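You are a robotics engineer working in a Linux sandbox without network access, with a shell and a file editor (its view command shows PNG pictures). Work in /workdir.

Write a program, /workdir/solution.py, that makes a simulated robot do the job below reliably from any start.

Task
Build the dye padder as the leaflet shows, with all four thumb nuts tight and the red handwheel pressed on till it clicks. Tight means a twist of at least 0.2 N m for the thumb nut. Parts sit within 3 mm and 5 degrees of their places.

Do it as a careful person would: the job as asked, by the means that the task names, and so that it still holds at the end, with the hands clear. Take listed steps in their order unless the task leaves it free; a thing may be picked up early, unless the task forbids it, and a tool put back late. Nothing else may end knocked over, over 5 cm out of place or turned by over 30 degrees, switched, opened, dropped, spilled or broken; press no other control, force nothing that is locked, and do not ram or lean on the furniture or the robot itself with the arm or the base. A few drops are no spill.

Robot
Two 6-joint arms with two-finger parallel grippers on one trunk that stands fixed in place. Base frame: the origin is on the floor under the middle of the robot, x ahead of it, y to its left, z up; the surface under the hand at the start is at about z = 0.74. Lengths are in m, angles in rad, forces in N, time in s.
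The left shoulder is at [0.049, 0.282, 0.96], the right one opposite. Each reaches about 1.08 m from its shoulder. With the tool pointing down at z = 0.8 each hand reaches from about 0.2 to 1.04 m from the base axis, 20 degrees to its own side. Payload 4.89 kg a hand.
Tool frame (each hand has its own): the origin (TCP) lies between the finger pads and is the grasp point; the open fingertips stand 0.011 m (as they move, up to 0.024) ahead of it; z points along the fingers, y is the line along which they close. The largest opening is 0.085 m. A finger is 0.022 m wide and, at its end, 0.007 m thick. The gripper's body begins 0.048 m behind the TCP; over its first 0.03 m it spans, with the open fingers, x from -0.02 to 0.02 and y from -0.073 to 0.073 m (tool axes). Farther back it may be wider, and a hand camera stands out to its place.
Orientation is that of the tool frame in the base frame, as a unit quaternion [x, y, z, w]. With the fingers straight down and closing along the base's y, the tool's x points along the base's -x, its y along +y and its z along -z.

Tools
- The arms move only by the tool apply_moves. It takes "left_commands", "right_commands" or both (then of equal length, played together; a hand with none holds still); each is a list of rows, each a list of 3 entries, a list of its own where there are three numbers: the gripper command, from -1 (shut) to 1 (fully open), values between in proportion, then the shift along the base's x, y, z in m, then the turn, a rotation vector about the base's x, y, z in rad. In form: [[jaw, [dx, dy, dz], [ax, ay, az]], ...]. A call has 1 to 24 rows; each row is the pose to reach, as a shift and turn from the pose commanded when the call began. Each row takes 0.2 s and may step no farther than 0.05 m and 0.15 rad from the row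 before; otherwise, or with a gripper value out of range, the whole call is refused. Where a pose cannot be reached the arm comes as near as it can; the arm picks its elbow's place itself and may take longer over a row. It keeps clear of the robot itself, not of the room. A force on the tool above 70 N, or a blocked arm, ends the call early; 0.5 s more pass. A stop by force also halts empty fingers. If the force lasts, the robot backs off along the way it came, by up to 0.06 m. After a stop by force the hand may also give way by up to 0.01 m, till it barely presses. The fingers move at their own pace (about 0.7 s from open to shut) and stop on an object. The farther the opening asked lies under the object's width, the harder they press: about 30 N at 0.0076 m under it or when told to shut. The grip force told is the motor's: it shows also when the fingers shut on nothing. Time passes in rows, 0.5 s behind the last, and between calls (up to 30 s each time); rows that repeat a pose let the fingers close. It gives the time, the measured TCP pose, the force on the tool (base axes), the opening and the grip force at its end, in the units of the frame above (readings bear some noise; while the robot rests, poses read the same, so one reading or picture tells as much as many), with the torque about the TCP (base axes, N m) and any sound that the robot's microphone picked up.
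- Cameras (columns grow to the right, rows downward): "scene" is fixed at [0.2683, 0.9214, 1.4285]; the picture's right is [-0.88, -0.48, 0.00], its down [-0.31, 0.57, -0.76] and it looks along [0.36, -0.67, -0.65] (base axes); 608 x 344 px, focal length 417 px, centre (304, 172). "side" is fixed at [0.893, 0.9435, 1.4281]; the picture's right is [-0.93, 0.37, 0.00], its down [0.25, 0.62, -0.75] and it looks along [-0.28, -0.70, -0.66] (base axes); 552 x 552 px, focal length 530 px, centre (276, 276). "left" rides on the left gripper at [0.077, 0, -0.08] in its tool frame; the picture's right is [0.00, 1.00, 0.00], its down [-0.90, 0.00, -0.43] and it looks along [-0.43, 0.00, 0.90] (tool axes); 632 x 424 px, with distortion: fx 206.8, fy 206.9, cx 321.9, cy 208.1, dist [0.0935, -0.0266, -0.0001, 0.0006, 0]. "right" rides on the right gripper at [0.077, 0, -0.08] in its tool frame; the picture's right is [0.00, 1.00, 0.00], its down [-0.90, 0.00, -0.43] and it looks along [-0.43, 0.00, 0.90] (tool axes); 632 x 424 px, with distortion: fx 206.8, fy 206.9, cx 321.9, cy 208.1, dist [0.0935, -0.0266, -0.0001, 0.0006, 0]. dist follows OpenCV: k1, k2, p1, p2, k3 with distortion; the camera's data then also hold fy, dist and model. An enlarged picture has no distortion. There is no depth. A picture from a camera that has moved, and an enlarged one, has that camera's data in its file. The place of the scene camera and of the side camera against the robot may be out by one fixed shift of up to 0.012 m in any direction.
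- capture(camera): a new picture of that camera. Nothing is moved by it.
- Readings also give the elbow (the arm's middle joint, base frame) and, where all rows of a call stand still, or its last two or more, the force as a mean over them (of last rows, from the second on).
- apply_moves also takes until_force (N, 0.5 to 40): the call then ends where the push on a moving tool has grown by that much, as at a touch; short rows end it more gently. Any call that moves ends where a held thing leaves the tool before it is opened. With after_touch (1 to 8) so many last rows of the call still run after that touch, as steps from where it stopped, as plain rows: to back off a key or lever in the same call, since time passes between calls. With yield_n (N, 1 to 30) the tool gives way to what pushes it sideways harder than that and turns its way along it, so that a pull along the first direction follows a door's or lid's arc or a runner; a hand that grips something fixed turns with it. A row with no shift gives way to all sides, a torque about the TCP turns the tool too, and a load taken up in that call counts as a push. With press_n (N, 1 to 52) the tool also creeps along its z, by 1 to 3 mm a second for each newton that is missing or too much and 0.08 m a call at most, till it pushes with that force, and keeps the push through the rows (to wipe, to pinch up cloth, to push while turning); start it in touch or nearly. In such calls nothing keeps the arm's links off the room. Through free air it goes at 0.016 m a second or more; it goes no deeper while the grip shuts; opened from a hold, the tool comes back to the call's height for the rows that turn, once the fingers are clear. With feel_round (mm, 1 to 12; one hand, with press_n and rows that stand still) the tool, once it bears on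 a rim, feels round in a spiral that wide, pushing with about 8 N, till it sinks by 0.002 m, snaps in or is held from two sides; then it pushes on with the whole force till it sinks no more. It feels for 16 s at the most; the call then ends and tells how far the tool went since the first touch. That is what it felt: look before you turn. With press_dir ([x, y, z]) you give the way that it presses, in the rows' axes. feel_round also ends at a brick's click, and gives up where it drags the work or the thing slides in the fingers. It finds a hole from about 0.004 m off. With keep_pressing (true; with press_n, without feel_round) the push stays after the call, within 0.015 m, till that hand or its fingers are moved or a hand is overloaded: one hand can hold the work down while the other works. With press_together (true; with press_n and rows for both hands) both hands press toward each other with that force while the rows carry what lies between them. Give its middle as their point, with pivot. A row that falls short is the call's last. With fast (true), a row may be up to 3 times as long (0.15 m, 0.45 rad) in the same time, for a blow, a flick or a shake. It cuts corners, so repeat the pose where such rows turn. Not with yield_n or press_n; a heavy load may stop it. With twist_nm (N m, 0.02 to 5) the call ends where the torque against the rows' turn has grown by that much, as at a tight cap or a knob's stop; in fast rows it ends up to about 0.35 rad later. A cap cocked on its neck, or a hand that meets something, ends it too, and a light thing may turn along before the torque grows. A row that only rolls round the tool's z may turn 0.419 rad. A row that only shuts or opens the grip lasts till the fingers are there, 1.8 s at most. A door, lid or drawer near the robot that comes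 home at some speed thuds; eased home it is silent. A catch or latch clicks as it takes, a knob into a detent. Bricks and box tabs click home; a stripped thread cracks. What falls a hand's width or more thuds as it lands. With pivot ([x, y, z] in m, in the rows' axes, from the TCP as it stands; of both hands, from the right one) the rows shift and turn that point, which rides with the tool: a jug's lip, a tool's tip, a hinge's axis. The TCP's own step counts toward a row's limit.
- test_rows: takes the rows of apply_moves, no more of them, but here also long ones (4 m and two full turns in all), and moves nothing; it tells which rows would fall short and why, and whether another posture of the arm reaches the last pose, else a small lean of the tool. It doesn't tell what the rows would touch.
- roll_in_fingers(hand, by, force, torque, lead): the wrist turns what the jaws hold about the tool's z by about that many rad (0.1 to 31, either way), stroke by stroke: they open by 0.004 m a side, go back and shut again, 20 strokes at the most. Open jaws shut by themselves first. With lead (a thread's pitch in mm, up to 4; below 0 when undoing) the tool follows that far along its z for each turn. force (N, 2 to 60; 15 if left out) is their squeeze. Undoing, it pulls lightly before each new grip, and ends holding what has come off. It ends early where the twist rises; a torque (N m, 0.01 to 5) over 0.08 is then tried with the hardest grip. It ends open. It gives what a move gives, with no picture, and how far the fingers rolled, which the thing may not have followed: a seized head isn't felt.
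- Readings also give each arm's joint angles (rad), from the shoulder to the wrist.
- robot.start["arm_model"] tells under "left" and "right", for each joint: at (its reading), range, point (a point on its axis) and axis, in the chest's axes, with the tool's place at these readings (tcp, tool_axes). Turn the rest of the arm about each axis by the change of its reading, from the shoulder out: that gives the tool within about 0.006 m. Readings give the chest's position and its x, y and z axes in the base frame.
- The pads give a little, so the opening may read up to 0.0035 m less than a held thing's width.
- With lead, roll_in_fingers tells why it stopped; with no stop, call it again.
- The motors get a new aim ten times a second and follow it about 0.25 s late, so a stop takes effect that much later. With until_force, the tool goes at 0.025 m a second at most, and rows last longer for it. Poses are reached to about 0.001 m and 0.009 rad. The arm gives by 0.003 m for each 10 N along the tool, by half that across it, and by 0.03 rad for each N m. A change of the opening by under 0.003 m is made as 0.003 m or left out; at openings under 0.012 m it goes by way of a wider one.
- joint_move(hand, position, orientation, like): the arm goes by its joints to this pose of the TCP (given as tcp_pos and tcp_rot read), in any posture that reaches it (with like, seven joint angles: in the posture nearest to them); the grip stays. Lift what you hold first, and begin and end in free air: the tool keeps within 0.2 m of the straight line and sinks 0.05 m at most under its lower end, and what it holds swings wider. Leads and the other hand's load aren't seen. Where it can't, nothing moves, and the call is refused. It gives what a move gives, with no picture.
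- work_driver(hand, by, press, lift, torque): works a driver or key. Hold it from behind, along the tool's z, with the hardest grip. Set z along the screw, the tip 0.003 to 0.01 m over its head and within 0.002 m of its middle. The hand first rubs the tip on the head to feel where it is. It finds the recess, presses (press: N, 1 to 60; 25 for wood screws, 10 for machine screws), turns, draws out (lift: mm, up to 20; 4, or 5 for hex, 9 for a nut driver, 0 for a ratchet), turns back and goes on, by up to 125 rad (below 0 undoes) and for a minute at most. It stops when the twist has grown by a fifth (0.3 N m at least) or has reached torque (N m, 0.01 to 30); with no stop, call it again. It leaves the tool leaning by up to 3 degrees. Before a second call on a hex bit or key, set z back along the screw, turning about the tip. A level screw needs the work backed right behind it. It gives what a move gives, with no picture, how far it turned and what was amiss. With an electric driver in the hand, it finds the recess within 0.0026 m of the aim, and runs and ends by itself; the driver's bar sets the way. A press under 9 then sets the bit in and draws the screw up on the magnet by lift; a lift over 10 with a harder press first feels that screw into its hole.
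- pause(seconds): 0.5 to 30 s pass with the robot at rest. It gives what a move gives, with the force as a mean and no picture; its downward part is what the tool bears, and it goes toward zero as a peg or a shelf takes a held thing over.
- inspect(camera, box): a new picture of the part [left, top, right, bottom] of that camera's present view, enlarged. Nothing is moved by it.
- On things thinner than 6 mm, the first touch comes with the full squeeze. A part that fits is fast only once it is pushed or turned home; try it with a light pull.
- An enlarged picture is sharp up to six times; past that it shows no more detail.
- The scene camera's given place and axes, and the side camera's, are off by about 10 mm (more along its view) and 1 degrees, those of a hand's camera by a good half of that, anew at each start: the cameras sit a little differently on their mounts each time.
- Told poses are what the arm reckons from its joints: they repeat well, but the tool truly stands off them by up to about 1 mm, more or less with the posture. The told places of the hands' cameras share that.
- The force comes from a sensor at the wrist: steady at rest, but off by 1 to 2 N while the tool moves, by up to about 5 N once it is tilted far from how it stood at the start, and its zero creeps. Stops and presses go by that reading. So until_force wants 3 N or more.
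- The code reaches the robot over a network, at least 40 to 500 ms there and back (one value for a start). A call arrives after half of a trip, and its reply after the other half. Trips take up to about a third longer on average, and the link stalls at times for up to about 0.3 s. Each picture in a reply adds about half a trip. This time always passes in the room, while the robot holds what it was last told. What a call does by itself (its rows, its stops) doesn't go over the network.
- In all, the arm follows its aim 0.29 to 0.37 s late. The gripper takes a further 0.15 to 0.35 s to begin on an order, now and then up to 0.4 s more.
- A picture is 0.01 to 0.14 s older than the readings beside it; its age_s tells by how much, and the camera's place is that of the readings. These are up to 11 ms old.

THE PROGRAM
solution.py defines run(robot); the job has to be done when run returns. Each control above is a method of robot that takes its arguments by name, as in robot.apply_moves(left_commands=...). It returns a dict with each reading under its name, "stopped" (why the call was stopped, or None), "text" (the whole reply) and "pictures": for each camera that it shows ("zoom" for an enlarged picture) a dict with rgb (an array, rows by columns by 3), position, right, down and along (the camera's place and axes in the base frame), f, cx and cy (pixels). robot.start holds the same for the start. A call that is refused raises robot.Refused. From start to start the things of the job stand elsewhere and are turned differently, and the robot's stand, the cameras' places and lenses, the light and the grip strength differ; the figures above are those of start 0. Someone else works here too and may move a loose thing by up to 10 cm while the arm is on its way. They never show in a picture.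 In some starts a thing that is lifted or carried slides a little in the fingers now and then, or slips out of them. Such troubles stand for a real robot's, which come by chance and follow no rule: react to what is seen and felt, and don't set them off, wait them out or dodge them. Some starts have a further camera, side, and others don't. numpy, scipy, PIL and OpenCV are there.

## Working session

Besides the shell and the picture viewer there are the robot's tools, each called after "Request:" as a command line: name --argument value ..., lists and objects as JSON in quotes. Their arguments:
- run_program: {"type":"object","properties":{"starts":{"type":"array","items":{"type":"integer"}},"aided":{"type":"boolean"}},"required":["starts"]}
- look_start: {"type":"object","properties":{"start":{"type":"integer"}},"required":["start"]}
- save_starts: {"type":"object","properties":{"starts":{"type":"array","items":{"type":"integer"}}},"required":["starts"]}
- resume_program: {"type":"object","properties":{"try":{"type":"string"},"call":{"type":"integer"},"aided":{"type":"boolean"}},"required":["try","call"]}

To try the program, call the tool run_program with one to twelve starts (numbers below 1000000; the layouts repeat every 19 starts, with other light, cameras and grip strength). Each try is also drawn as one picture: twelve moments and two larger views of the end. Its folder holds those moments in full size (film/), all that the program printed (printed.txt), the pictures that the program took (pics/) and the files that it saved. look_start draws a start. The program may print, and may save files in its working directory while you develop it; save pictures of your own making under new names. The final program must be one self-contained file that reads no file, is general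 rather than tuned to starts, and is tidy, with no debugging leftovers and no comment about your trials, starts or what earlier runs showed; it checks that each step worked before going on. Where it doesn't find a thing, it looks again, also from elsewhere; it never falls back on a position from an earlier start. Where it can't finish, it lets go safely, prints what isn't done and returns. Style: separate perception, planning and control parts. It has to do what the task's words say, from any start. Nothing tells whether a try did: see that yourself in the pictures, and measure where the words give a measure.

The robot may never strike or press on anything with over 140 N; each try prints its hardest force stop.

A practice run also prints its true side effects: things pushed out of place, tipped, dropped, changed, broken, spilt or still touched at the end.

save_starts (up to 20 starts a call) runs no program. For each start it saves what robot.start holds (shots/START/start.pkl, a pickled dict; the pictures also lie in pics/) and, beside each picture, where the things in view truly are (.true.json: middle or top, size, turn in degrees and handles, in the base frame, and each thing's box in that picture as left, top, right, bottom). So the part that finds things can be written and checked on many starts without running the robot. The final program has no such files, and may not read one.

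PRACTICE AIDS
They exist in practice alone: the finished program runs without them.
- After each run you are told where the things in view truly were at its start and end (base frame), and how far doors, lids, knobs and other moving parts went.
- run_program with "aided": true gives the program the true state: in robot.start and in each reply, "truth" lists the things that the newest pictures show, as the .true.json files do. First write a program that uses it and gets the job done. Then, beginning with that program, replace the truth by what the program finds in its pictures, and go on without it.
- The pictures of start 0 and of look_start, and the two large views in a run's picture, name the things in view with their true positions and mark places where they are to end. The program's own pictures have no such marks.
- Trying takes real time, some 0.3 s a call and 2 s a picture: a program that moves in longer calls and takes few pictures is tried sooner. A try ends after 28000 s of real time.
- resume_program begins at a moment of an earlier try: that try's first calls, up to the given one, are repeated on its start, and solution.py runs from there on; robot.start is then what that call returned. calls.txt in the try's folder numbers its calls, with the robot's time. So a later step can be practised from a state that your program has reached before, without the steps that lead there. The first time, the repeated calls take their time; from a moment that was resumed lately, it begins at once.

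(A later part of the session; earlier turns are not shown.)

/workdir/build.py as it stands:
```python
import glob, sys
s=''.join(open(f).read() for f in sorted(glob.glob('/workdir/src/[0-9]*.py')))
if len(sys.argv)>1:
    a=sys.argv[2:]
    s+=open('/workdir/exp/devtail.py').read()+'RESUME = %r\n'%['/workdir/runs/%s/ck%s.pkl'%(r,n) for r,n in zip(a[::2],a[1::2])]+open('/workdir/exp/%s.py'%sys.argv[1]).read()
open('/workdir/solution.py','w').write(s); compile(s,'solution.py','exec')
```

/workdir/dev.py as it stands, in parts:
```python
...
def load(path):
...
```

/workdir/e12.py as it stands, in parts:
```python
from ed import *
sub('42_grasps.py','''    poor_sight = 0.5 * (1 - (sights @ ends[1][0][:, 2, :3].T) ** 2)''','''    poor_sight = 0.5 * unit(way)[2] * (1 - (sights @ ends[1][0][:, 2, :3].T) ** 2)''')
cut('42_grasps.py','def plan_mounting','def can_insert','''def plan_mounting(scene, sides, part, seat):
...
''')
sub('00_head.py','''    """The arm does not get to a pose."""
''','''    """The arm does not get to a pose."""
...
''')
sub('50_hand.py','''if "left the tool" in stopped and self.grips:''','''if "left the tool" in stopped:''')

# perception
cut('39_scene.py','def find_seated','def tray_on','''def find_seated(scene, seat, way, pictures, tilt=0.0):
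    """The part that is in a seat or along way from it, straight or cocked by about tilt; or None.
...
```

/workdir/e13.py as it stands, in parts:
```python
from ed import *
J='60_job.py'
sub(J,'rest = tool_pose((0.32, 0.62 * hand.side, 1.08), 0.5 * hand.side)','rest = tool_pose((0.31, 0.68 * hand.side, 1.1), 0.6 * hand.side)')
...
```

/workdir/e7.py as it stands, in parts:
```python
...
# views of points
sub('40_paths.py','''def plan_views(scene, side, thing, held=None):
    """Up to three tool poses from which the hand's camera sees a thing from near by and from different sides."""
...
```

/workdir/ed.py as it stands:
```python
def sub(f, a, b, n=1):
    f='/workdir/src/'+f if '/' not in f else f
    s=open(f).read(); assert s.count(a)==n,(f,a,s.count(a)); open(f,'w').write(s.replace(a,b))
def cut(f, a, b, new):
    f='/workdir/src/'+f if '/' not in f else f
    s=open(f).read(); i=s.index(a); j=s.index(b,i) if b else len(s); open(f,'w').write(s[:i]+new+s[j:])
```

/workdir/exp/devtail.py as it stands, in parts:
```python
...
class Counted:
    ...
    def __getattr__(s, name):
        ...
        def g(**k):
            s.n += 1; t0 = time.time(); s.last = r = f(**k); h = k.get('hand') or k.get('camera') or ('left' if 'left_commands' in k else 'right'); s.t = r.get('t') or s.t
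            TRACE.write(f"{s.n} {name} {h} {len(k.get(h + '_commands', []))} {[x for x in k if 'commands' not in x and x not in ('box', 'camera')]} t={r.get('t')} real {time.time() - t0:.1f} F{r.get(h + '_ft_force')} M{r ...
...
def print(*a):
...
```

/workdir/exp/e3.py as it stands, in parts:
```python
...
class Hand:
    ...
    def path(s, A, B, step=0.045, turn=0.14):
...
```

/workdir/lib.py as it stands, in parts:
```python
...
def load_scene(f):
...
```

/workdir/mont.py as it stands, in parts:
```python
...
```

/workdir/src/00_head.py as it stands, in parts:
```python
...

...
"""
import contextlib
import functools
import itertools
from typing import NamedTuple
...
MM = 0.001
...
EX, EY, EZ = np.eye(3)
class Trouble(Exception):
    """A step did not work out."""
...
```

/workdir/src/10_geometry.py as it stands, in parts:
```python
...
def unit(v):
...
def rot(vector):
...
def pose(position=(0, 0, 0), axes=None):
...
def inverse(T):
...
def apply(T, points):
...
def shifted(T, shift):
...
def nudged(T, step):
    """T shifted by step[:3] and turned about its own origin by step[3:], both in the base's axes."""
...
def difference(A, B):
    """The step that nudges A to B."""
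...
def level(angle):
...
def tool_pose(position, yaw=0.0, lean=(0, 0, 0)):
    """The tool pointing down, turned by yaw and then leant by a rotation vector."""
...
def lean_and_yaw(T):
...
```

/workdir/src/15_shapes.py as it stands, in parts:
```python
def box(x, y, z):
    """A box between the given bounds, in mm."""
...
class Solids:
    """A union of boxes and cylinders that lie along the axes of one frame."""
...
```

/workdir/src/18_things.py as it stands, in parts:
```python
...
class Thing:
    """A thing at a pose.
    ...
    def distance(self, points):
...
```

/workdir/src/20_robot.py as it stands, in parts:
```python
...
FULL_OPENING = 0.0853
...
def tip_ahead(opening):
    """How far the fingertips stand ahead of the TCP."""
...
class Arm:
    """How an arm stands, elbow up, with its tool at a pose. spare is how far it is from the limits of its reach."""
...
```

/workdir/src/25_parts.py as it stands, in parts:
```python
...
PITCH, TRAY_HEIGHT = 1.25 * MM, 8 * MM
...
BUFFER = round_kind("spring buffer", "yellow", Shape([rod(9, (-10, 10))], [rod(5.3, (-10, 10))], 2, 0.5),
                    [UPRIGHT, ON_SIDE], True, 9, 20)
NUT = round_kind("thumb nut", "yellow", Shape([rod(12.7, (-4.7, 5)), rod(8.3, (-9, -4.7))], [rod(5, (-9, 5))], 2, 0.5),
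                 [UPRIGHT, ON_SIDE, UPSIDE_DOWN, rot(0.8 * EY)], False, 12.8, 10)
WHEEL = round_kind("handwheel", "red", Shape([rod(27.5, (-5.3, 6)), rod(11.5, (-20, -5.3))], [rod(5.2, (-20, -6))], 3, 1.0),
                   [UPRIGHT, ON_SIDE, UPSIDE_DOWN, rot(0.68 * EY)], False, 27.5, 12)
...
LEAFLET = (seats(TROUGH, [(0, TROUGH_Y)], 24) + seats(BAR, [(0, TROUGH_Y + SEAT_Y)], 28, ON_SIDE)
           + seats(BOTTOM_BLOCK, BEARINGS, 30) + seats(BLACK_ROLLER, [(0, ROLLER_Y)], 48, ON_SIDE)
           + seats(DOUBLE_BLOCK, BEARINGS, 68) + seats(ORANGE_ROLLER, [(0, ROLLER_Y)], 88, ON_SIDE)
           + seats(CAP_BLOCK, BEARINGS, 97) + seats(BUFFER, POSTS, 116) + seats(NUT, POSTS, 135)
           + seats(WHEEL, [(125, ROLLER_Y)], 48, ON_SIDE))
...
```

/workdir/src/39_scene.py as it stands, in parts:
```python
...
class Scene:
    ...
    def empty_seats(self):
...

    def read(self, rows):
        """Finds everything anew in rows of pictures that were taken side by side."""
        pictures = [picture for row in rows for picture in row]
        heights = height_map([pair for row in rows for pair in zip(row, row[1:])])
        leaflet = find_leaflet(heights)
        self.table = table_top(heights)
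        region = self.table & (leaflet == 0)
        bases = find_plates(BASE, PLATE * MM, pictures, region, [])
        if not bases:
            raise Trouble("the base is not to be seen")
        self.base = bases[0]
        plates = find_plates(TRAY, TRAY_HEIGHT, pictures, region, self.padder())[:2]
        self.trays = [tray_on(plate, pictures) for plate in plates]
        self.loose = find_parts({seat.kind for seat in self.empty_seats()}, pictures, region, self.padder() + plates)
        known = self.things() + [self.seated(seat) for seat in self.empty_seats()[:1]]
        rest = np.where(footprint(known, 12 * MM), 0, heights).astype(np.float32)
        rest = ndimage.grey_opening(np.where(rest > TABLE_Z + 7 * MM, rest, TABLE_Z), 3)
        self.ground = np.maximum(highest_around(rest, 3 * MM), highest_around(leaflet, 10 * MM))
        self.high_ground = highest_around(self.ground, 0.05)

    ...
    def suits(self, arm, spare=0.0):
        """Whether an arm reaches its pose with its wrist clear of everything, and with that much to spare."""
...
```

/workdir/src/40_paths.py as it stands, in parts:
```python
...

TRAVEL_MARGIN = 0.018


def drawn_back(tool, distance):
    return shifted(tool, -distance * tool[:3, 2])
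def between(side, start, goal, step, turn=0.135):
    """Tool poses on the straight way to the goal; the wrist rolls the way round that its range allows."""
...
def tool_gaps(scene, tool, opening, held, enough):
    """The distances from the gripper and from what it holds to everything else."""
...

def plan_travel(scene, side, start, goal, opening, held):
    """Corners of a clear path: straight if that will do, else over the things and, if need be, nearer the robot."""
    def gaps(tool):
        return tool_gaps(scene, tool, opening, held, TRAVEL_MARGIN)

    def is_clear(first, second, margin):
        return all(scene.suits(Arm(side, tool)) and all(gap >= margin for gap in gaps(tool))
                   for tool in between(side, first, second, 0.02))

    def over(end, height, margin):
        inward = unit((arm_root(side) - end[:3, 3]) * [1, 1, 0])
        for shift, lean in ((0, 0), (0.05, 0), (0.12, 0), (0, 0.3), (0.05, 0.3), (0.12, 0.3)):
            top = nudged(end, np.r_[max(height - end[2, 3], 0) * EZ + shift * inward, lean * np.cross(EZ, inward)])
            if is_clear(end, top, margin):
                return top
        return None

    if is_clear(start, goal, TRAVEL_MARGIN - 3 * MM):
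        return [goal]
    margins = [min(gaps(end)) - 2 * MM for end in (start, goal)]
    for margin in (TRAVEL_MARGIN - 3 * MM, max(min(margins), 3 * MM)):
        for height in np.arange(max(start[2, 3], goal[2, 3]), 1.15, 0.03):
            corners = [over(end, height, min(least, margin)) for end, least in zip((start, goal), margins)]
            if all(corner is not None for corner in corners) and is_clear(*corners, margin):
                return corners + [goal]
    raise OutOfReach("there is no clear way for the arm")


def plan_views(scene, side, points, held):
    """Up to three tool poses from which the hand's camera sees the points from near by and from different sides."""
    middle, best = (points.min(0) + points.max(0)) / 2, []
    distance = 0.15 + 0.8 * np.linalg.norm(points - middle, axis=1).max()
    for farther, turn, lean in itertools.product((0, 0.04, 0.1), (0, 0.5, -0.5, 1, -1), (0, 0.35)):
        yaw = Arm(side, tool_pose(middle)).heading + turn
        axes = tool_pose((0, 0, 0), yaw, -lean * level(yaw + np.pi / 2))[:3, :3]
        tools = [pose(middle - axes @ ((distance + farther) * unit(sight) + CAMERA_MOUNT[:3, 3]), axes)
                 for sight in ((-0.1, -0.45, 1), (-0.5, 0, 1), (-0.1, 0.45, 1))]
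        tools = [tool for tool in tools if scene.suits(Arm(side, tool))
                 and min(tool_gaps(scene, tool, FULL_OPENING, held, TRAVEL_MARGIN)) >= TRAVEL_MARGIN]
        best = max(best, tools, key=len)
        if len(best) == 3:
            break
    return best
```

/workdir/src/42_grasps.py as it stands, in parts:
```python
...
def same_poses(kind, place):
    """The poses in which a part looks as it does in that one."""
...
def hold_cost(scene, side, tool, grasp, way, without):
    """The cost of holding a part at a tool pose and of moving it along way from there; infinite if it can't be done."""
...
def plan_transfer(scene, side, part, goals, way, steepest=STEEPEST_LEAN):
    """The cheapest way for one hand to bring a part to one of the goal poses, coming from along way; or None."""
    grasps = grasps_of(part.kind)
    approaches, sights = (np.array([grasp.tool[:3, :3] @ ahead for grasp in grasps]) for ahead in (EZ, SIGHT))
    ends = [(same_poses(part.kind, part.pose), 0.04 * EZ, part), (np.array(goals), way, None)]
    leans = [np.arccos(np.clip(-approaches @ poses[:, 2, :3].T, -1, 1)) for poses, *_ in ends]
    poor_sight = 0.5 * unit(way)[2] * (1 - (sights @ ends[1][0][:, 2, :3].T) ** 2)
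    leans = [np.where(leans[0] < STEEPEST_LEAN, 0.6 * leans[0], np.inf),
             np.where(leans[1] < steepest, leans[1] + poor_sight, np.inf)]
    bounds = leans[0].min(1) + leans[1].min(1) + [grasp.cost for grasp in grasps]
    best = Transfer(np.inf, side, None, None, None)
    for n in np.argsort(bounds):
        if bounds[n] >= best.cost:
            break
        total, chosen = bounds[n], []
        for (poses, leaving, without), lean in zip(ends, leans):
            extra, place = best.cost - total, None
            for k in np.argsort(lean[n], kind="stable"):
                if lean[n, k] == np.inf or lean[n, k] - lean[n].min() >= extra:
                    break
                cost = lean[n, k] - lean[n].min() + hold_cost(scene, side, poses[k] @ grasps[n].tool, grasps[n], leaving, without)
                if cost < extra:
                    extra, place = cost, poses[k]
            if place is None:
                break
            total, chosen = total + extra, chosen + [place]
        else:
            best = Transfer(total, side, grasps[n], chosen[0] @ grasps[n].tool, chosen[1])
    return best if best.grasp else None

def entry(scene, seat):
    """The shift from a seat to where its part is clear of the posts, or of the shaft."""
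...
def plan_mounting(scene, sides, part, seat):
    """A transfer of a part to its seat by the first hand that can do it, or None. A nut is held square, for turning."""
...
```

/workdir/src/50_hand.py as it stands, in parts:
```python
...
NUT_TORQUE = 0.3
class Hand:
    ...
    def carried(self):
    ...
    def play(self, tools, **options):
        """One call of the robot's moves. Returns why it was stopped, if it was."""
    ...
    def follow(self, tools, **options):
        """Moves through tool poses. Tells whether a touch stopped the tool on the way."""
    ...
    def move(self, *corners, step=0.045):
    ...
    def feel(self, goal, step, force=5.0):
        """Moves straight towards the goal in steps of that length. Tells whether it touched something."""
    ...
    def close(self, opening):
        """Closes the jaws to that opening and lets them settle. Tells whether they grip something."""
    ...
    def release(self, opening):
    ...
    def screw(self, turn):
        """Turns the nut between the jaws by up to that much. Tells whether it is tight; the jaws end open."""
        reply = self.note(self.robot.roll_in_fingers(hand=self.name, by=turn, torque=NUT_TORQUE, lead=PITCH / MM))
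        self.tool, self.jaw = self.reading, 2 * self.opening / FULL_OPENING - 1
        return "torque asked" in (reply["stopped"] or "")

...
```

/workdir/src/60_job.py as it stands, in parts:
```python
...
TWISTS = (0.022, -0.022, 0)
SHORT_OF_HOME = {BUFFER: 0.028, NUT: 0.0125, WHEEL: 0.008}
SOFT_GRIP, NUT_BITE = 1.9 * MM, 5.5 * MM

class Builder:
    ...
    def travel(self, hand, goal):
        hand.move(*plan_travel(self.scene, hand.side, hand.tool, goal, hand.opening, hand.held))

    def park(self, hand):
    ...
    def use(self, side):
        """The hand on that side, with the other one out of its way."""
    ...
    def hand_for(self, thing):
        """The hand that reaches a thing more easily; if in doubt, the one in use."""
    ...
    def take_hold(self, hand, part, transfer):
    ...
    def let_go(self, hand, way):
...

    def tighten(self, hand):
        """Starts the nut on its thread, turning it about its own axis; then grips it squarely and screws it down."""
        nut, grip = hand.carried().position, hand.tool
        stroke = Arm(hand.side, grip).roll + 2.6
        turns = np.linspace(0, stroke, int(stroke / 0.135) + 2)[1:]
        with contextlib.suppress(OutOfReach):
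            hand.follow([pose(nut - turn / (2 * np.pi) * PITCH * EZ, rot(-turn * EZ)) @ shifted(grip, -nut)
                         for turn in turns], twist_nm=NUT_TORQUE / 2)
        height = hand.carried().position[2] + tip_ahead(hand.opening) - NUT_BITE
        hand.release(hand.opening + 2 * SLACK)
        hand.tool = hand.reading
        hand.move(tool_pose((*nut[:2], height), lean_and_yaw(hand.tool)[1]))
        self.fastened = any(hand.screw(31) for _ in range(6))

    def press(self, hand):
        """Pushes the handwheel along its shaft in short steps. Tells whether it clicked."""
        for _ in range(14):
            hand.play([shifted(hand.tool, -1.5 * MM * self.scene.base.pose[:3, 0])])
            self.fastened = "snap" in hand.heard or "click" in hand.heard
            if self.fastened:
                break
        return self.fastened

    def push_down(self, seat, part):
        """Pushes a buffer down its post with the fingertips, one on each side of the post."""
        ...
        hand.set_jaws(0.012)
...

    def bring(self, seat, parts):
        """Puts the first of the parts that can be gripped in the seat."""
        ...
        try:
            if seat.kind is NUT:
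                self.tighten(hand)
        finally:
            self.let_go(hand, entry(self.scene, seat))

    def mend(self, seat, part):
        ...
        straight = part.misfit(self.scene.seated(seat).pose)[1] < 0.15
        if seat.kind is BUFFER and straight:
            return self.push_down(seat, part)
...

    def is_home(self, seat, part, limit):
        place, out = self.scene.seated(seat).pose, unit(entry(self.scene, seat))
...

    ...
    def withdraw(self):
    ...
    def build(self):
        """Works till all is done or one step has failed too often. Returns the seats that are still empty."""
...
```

```bash
cd /workdir && cp -r src old/src_1340 && cat > e14.py <<'E'
from ed import *
sub('00_head.py','import contextlib\n','import contextlib\nimport copy\n')
sub('39_scene.py','''    def read(self, rows):''','''    def without(self, part):
        """The scene as it is once a loose part has been taken up."""
        scene = copy.copy(self)
        scene.loose = [other for other in self.loose if other is not part]
        return scene

    def read(self, rows):''')
sub('42_grasps.py','''    ends = [(same_poses(part.kind, part.pose), 0.04 * EZ, part), (np.array(goals), way, None)]
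''','''    ends = [(same_poses(part.kind, part.pose), scene, 0.04 * EZ), (np.array(goals), scene.without(part), way)]
''')
sub('42_grasps.py','''        for (poses, leaving, without), lean in zip(ends, leans):
            extra, place = best.cost - total, None
            for k in np.argsort(lean[n], kind="stable"):
                if lean[n, k] == np.inf or lean[n, k] - lean[n].min() >= extra:
                    break
                cost = lean[n, k] - lean[n].min() + hold_cost(scene, side, poses[k] @ grasps[n].tool, grasps[n], leaving, without)
''','''        for (poses, around, leaving), lean in zip(ends, leans):
            extra, place = best.cost - total, None
            for k in np.argsort(lean[n], kind="stable"):
                if lean[n, k] == np.inf or (cost := lean[n, k] - lean[n].min()) >= extra:
                    break
                cost += hold_cost(around, side, poses[k] @ grasps[n].tool, grasps[n], leaving, part)
''')
sub('40_paths.py','TRAVEL_MARGIN = 0.018\n','''TRAVEL_MARGIN = 0.018
OVER_TROUGH = Solids(box((-80, 80), (-85, 70), (0, 600)))
BYPASSES = [0.17 * (level(n * np.pi / 4) + EZ) for n in range(8)]
''')
sub('40_paths.py','''def plan_travel(scene, side, start, goal, opening, held):''','''def has_room(scene, side, tool, opening, held):
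    return scene.suits(Arm(side, tool)) and min(tool_gaps(scene, tool, opening, held, TRAVEL_MARGIN)) >= TRAVEL_MARGIN


def plan_travel(scene, side, start, goal, opening, held):''')
sub('40_paths.py','''def plan_views(''','''def plan_carry(scene, side, start, goal, opening, held):
    """Like plan_travel, but round the trough where that can be done: a part that falls in there is hard to get out."""
    def spots(route):
        return np.array([apply(inverse(scene.base.pose) @ tool, held.position) for tool in route])

    def avoids_trough(route):
        return OVER_TROUGH.distance(np.linspace(spots(route[:-1]), spots(route[1:]), 60)).min() > 0

    stops = [shifted(goal, scene.base.position + spot - apply(goal, held.position)) for spot in BYPASSES]
    stops = [tool for tool in stops if has_room(scene, side, tool, opening, held)]
    routes = [[start, *between, goal] for count in range(3) for between in itertools.permutations(stops, count)]
    routes.sort(key=lambda route: np.linalg.norm(np.diff(spots(route), axis=0), axis=1).sum())
    for route in itertools.islice(filter(avoids_trough, routes), 4):
        with contextlib.suppress(OutOfReach):
            return [corner for leg in zip(route, route[1:]) for corner in plan_travel(scene, side, *leg, opening, held)]
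    return plan_travel(scene, side, start, goal, opening, held)


def plan_views('''.replace('*between, goal] for count in range(3) for between in','*via, goal] for count in range(3) for via in'))
sub('40_paths.py','''        tools = [tool for tool in tools if scene.suits(Arm(side, tool))
                 and min(tool_gaps(scene, tool, FULL_OPENING, held, TRAVEL_MARGIN)) >= TRAVEL_MARGIN]
        best = max(best, tools, key=len)
''','''        best = max(best, [tool for tool in tools if has_room(scene, side, tool, FULL_OPENING, held)], key=len)
''')
sub('60_job.py','''        hand.move(*plan_travel(self.scene, hand.side, hand.tool, goal, hand.opening, hand.held))
''','''        plan = plan_carry if hand.held else plan_travel
        hand.move(*plan(self.scene, hand.side, hand.tool, goal, hand.opening, hand.held))
''')
sub('60_job.py','NUT: 0.0125','NUT: 0.011')
sub('60_job.py','SOFT_GRIP, NUT_BITE = 1.9 * MM, 5.5 * MM','SOFT_GRIP, NUT_OPENING, NUT_TO_TCP = 1.9 * MM, 38 * MM, 17 * MM')
cut('60_job.py','    def tighten(self, hand):','    def press(self, hand):','''    def start_thread(self, hand):
        """Turns the nut in the fingers about its own axis, so that its thread takes."""
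        nut, grip = hand.carried().position, hand.tool
        stroke = Arm(hand.side, grip).roll + 2.6
        turns = np.linspace(0, stroke, int(stroke / 0.135) + 2)[1:]
        with contextlib.suppress(OutOfReach):
            hand.follow([pose(nut - turn / (2 * np.pi) * PITCH * EZ, rot(-turn * EZ)) @ shifted(grip, -nut)
                         for turn in turns], twist_nm=NUT_TORQUE / 2)

    def screw_down(self, hand, seat):
        """Turns the nut on a post till it is tight, gripping it squarely and deeply for each run of strokes."""
        for _ in range(6):
            hand.release(NUT_OPENING)
            hand.tool = hand.reading
            hand.move(tool_pose(self.scene.seated(seat).position + NUT_TO_TCP * EZ, lean_and_yaw(hand.tool)[1]))
            stopped = hand.screw(31)
            if stopped:
                self.fastened = "torque asked" in stopped
                break

''')
sub('50_hand.py','''by up to that much. Tells whether it is tight; the jaws end open."""''','''by up to that much. Returns why that was stopped, if it was."""''')
sub('50_hand.py','''        return "torque asked" in (reply["stopped"] or "")''','''        return reply["stopped"] or ""''')
sub('60_job.py','''                self.tighten(hand)
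        finally:''','''                self.start_thread(hand)
                self.screw_down(hand, seat)
        finally:''')
cut('60_job.py','    def push_down(self, seat, part):','    def bring(','''    def reach_over(self, seat, opening, height):
        """The hand that suits a seat on a post, brought over that post with its TCP at a height above the seat."""
        seated = self.scene.seated(seat)
        hand = self.hand_for(seated)
        hand.release(opening)
        yaw = Arm(hand.side, tool_pose(seated.position)).heading
        self.travel(hand, tool_pose(seated.position + height * EZ, yaw))
        return hand

    def push_down(self, seat):
        """Pushes a buffer down its post with the fingertips, one on each side of the post."""
        way = entry(self.scene, seat) + 0.012 * EZ
        hand = self.reach_over(seat, 0.012, way[2] + 8 * MM + tip_ahead(0.012))
        over = hand.tool
        hand.feel(shifted(over, -way), 2 * MM, 10)
        hand.move(over)

    def screw_again(self, seat):
        """Tightens a nut that is on its post already."""
        way = entry(self.scene, seat) + 0.025 * EZ
        hand = self.reach_over(seat, NUT_OPENING, way[2] + NUT_TO_TCP)
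        try:
            if hand.feel(shifted(hand.tool, -way), 3 * MM):
                raise Trouble("the fingers met something on their way to a thumb nut")
            self.screw_down(hand, seat)
        finally:
            self.let_go(hand, way)

    def press_again(self, seat, part):
        """Presses home a handwheel that is on its shaft already."""
        side = self.hand_for(part).side
        transfer = plan_mounting(self.scene, (side, -side), part, seat)
        if not transfer:
            raise Trouble("the handwheel can't be gripped again")
        hand = self.use(transfer.side)
        self.take_hold(hand, part, transfer)
        try:
            self.press(hand)
        finally:
            self.let_go(hand, entry(self.scene, seat))

''')
cut('60_job.py','''        if seat.kind is BUFFER and straight:''','    def is_home(','''        if straight and seat.kind in (BUFFER, NUT):
            return self.push_down(seat) if seat.kind is BUFFER else self.screw_again(seat)
        self.scene.loose.append(part)
        return self.press_again(seat, part) if straight and seat.kind is WHEEL else self.bring(seat, [part])

''')
E
python e14.py && python build.py && sed -n '/def let_go/,/def set_down/p' src/60_job.py
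```

```text
    def let_go(self, hand, way):
        hand.release(max(hand.opening + 2 * SLACK, 0.014))
        hand.move(shifted(hand.tool, way), step=0.02)

    def set_down(self, hand, goal):
```

```bash
cd /workdir && cat > exp/m1.py <<'E'
def check_nuts(b):
    out = []
    for seat in LEAFLET[14:18]:
        way = 0.045 * EZ; hand = b.reach_over(seat, NUT_OPENING, way[2] + NUT_TO_TCP); hand.move(shifted(hand.tool, -way)); hand.close(0)
        t0 = hand.tool = hand.reading; m0 = R.last[hand.name + '_moment'][2]
        stopped = hand.play([nudged(t0, np.r_[0, 0, 0, -0.015 * k * EZ]) for k in range(1, 17)], twist_nm=0.24)
        out.append('%.3f rad %.2f Nm%s' % (-difference(t0, hand.reading)[5], R.last[hand.name + '_moment'][2] - m0, '' if stopped else ' NOSTOP'))
        b.let_go(hand, way)
    print('NUTS', '; '.join(out)); b.withdraw()
def main(b):
    if not b.build() and CHECK: check_nuts(b)
CHECK = True
E
python - <<'E'
from ed import *
sub('/workdir/exp/devtail.py',"s.n += 1; t0 = time.time();","s.n += 1; assert s.n < 1400; t0 = time.time();")
E
cat > t59.py <<'E'
from lib import *
import os
# offline check of plan_carry and of mending plans on recorded scenes
for run in sorted(glob.glob('runs/022_start*')):
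    cks=sorted(int(os.path.basename(f)[2:-4]) for f in glob.glob(run+'/ck*.pkl')); done=set(); out=[]
    for c in cks:
        d=pickle.load(open(f'{run}/ck{c}.pkl','rb'))
        if d['n'] in done or d['n'] not in (2,3,8,10,13,14,15,16,17,18) or not d['base']: continue
        done.add(d['n']); sc=load_scene(f'{run}/ck{c}.pkl'); seat=sc.empty_seats()[0]
        parts=[p for p in sc.loose if p.kind is seat.kind]
        if not parts: continue
        t=plan_mounting(sc,(1,-1),parts[0],seat)
        if not t: continue
        sc.loose.remove(parts[0]); held=Thing(seat.kind,inverse(t.grasp.tool)); way=entry(sc,seat)
        goal=shifted(t.goal,way+.01*unit(way))@t.grasp.tool; start=shifted(t.pick,.04*EZ); t0=time.time()
        try: path=plan_carry(sc,t.side,start,goal,t.grasp.width,held)
        except Trouble as e: out.append(f'{d["n"]}:FAIL'); continue
        dt=time.time()-t0; direct=plan_travel(sc,t.side,start,goal,t.grasp.width,held)
        def info(path):
            tools=[start]
            for c in path: tools+=between(t.side,tools[-1],c,.045)+[c]
            P=np.array([apply(inverse(sc.base.pose)@T,held.position) for T in tools]); return len(tools)-1,int((OVER_TROUGH.distance(P)<0).sum())
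        out.append('%d:%d/%d>%d/%d %.1fs'%(d['n'],*info(direct),*info(path),dt))
        if d['n']==18:
            w=sc.seated(seat); w.pose=shifted(w.pose,.005*unit(way)); sc.loose.append(w); out.append('again %s'%bool(plan_mounting(sc,(1,-1),w,seat)))
    print(run[5:],' | '.join(out),flush=True)
E
time python t59.py
```

```text
022_start190 2:19/2>21/0 0.0s | 3:29/0>29/0 0.1s | 8:22/3>21/0 0.1s | 10:17/4>15/0 0.1s | 13:15/0>15/0 0.1s | 14:17/2>14/0 0.1s | 15:17/4>16/0 0.1s | 16:13/0>13/0 0.1s | 17:14/0>14/0 0.1s | 18:30/0>30/0 0.2s | again True
022_start191 2:19/6>18/0 0.0s | 3:19/0>19/0 0.1s | 8:22/3>21/0 0.1s | 10:15/3>14/0 0.1s | 13:15/0>15/0 0.1s | 14:19/2>17/0 0.1s | 15:28/8>27/0 0.1s | 16:13/0>13/0 0.1s | 17:14/0>14/0 0.1s | 18:29/0>29/0 0.2s | again True
022_start192 2:17/0>17/0 0.1s | 3:28/7>29/0 0.1s | 10:15/0>15/0 0.1s | 13:19/1>17/0 0.1s | 14:17/0>17/0 0.1s | 15:14/0>14/0 0.1s | 16:17/3>15/0 0.1s | 17:16/3>14/0 0.1s
022_start193 2:17/3>19/0 0.1s | 3:16/0>16/0 0.1s | 8:19/3>18/0 0.0s | 10:17/2>13/0 0.0s | 13:14/0>14/0 0.1s | 14:14/1>10/0 0.0s | 15:15/3>14/0 0.1s | 16:19/0>19/0 0.1s | 17:12/0>12/0 0.1s | 18:29/5>31/0 0.2s | again True
022_start194 2:15/0>15/0 0.1s | 3:15/1>15/0 0.1s | 8:42/5>39/0 0.1s | 10:13/2>11/0 0.1s | 13:11/1>10/0 0.1s | 15:13/0>11/0 0.1s
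022_start197 2:17/4>15/0 0.1s | 3:17/0>17/0 0.1s | 8:22/3>20/0 0.1s | 10:28/13>26/0 0.1s
022_start200 2:15/0>15/0 0.1s | 3:28/7>35/0 0.1s | 8:38/0>38/0 0.1s | 10:29/0>29/0 0.1s | 13:29/14>32/0 0.1s
022_start201 2:21/0>21/0 0.1s | 3:28/9>32/0 0.1s | 8:33/0>33/0 0.1s | 10:21/0>21/0 0.1s | 13:15/1>14/0 0.1s | 15:14/0>14/0 0.1s
022_start203 2:17/3>19/0 0.0s | 3:16/0>16/0 0.1s | 8:20/3>19/0 0.1s | 10:14/2>11/0 0.0s | 13:26/11>25/0 0.1s | 14:16/1>13/0 0.0s | 15:16/3>13/0 0.1s | 16:12/0>12/0 0.1s | 17:14/0>14/0 0.1s | 18:37/0>37/0 0.4s | again True
022_start205 2:15/0>15/0 0.1s | 3:19/4>24/0 0.1s | 8:25/0>25/0 0.1s | 10:13/0>13/0 0.1s | 13:15/2>20/0 0.1s | 14:14/0>14/0 0.1s | 15:16/0>16/0 0.1s | 16:19/3>17/0 0.1s
022_start206 2:13/0>13/0 0.1s | 3:16/3>25/0 0.1s | 8:25/0>25/0 0.1s | 10:14/0>14/0 0.1s | 13:16/3>17/0 0.1s | 14:13/0>13/0 0.1s | 15:14/0>14/0 0.1s | 16:15/4>20/0 0.1s | 17:18/3>16/0 0.1s | 18:27/0>27/0 0.3s | again True
022_start207 2:15/0>15/0 0.0s | 3:47/6>48/0 0.1s | 8:20/1>18/0 0.1s | 10:29/5>28/0 0.1s | 13:13/0>10/0 0.1s | 15:15/0>12/0 0.0s | 16:14/1>10/0 0.1s
real	5m6.483s
user	5m2.087s
sys	0m0.296s
```

```bash
cd /workdir && python build.py m1
```

```text
(no output)
```

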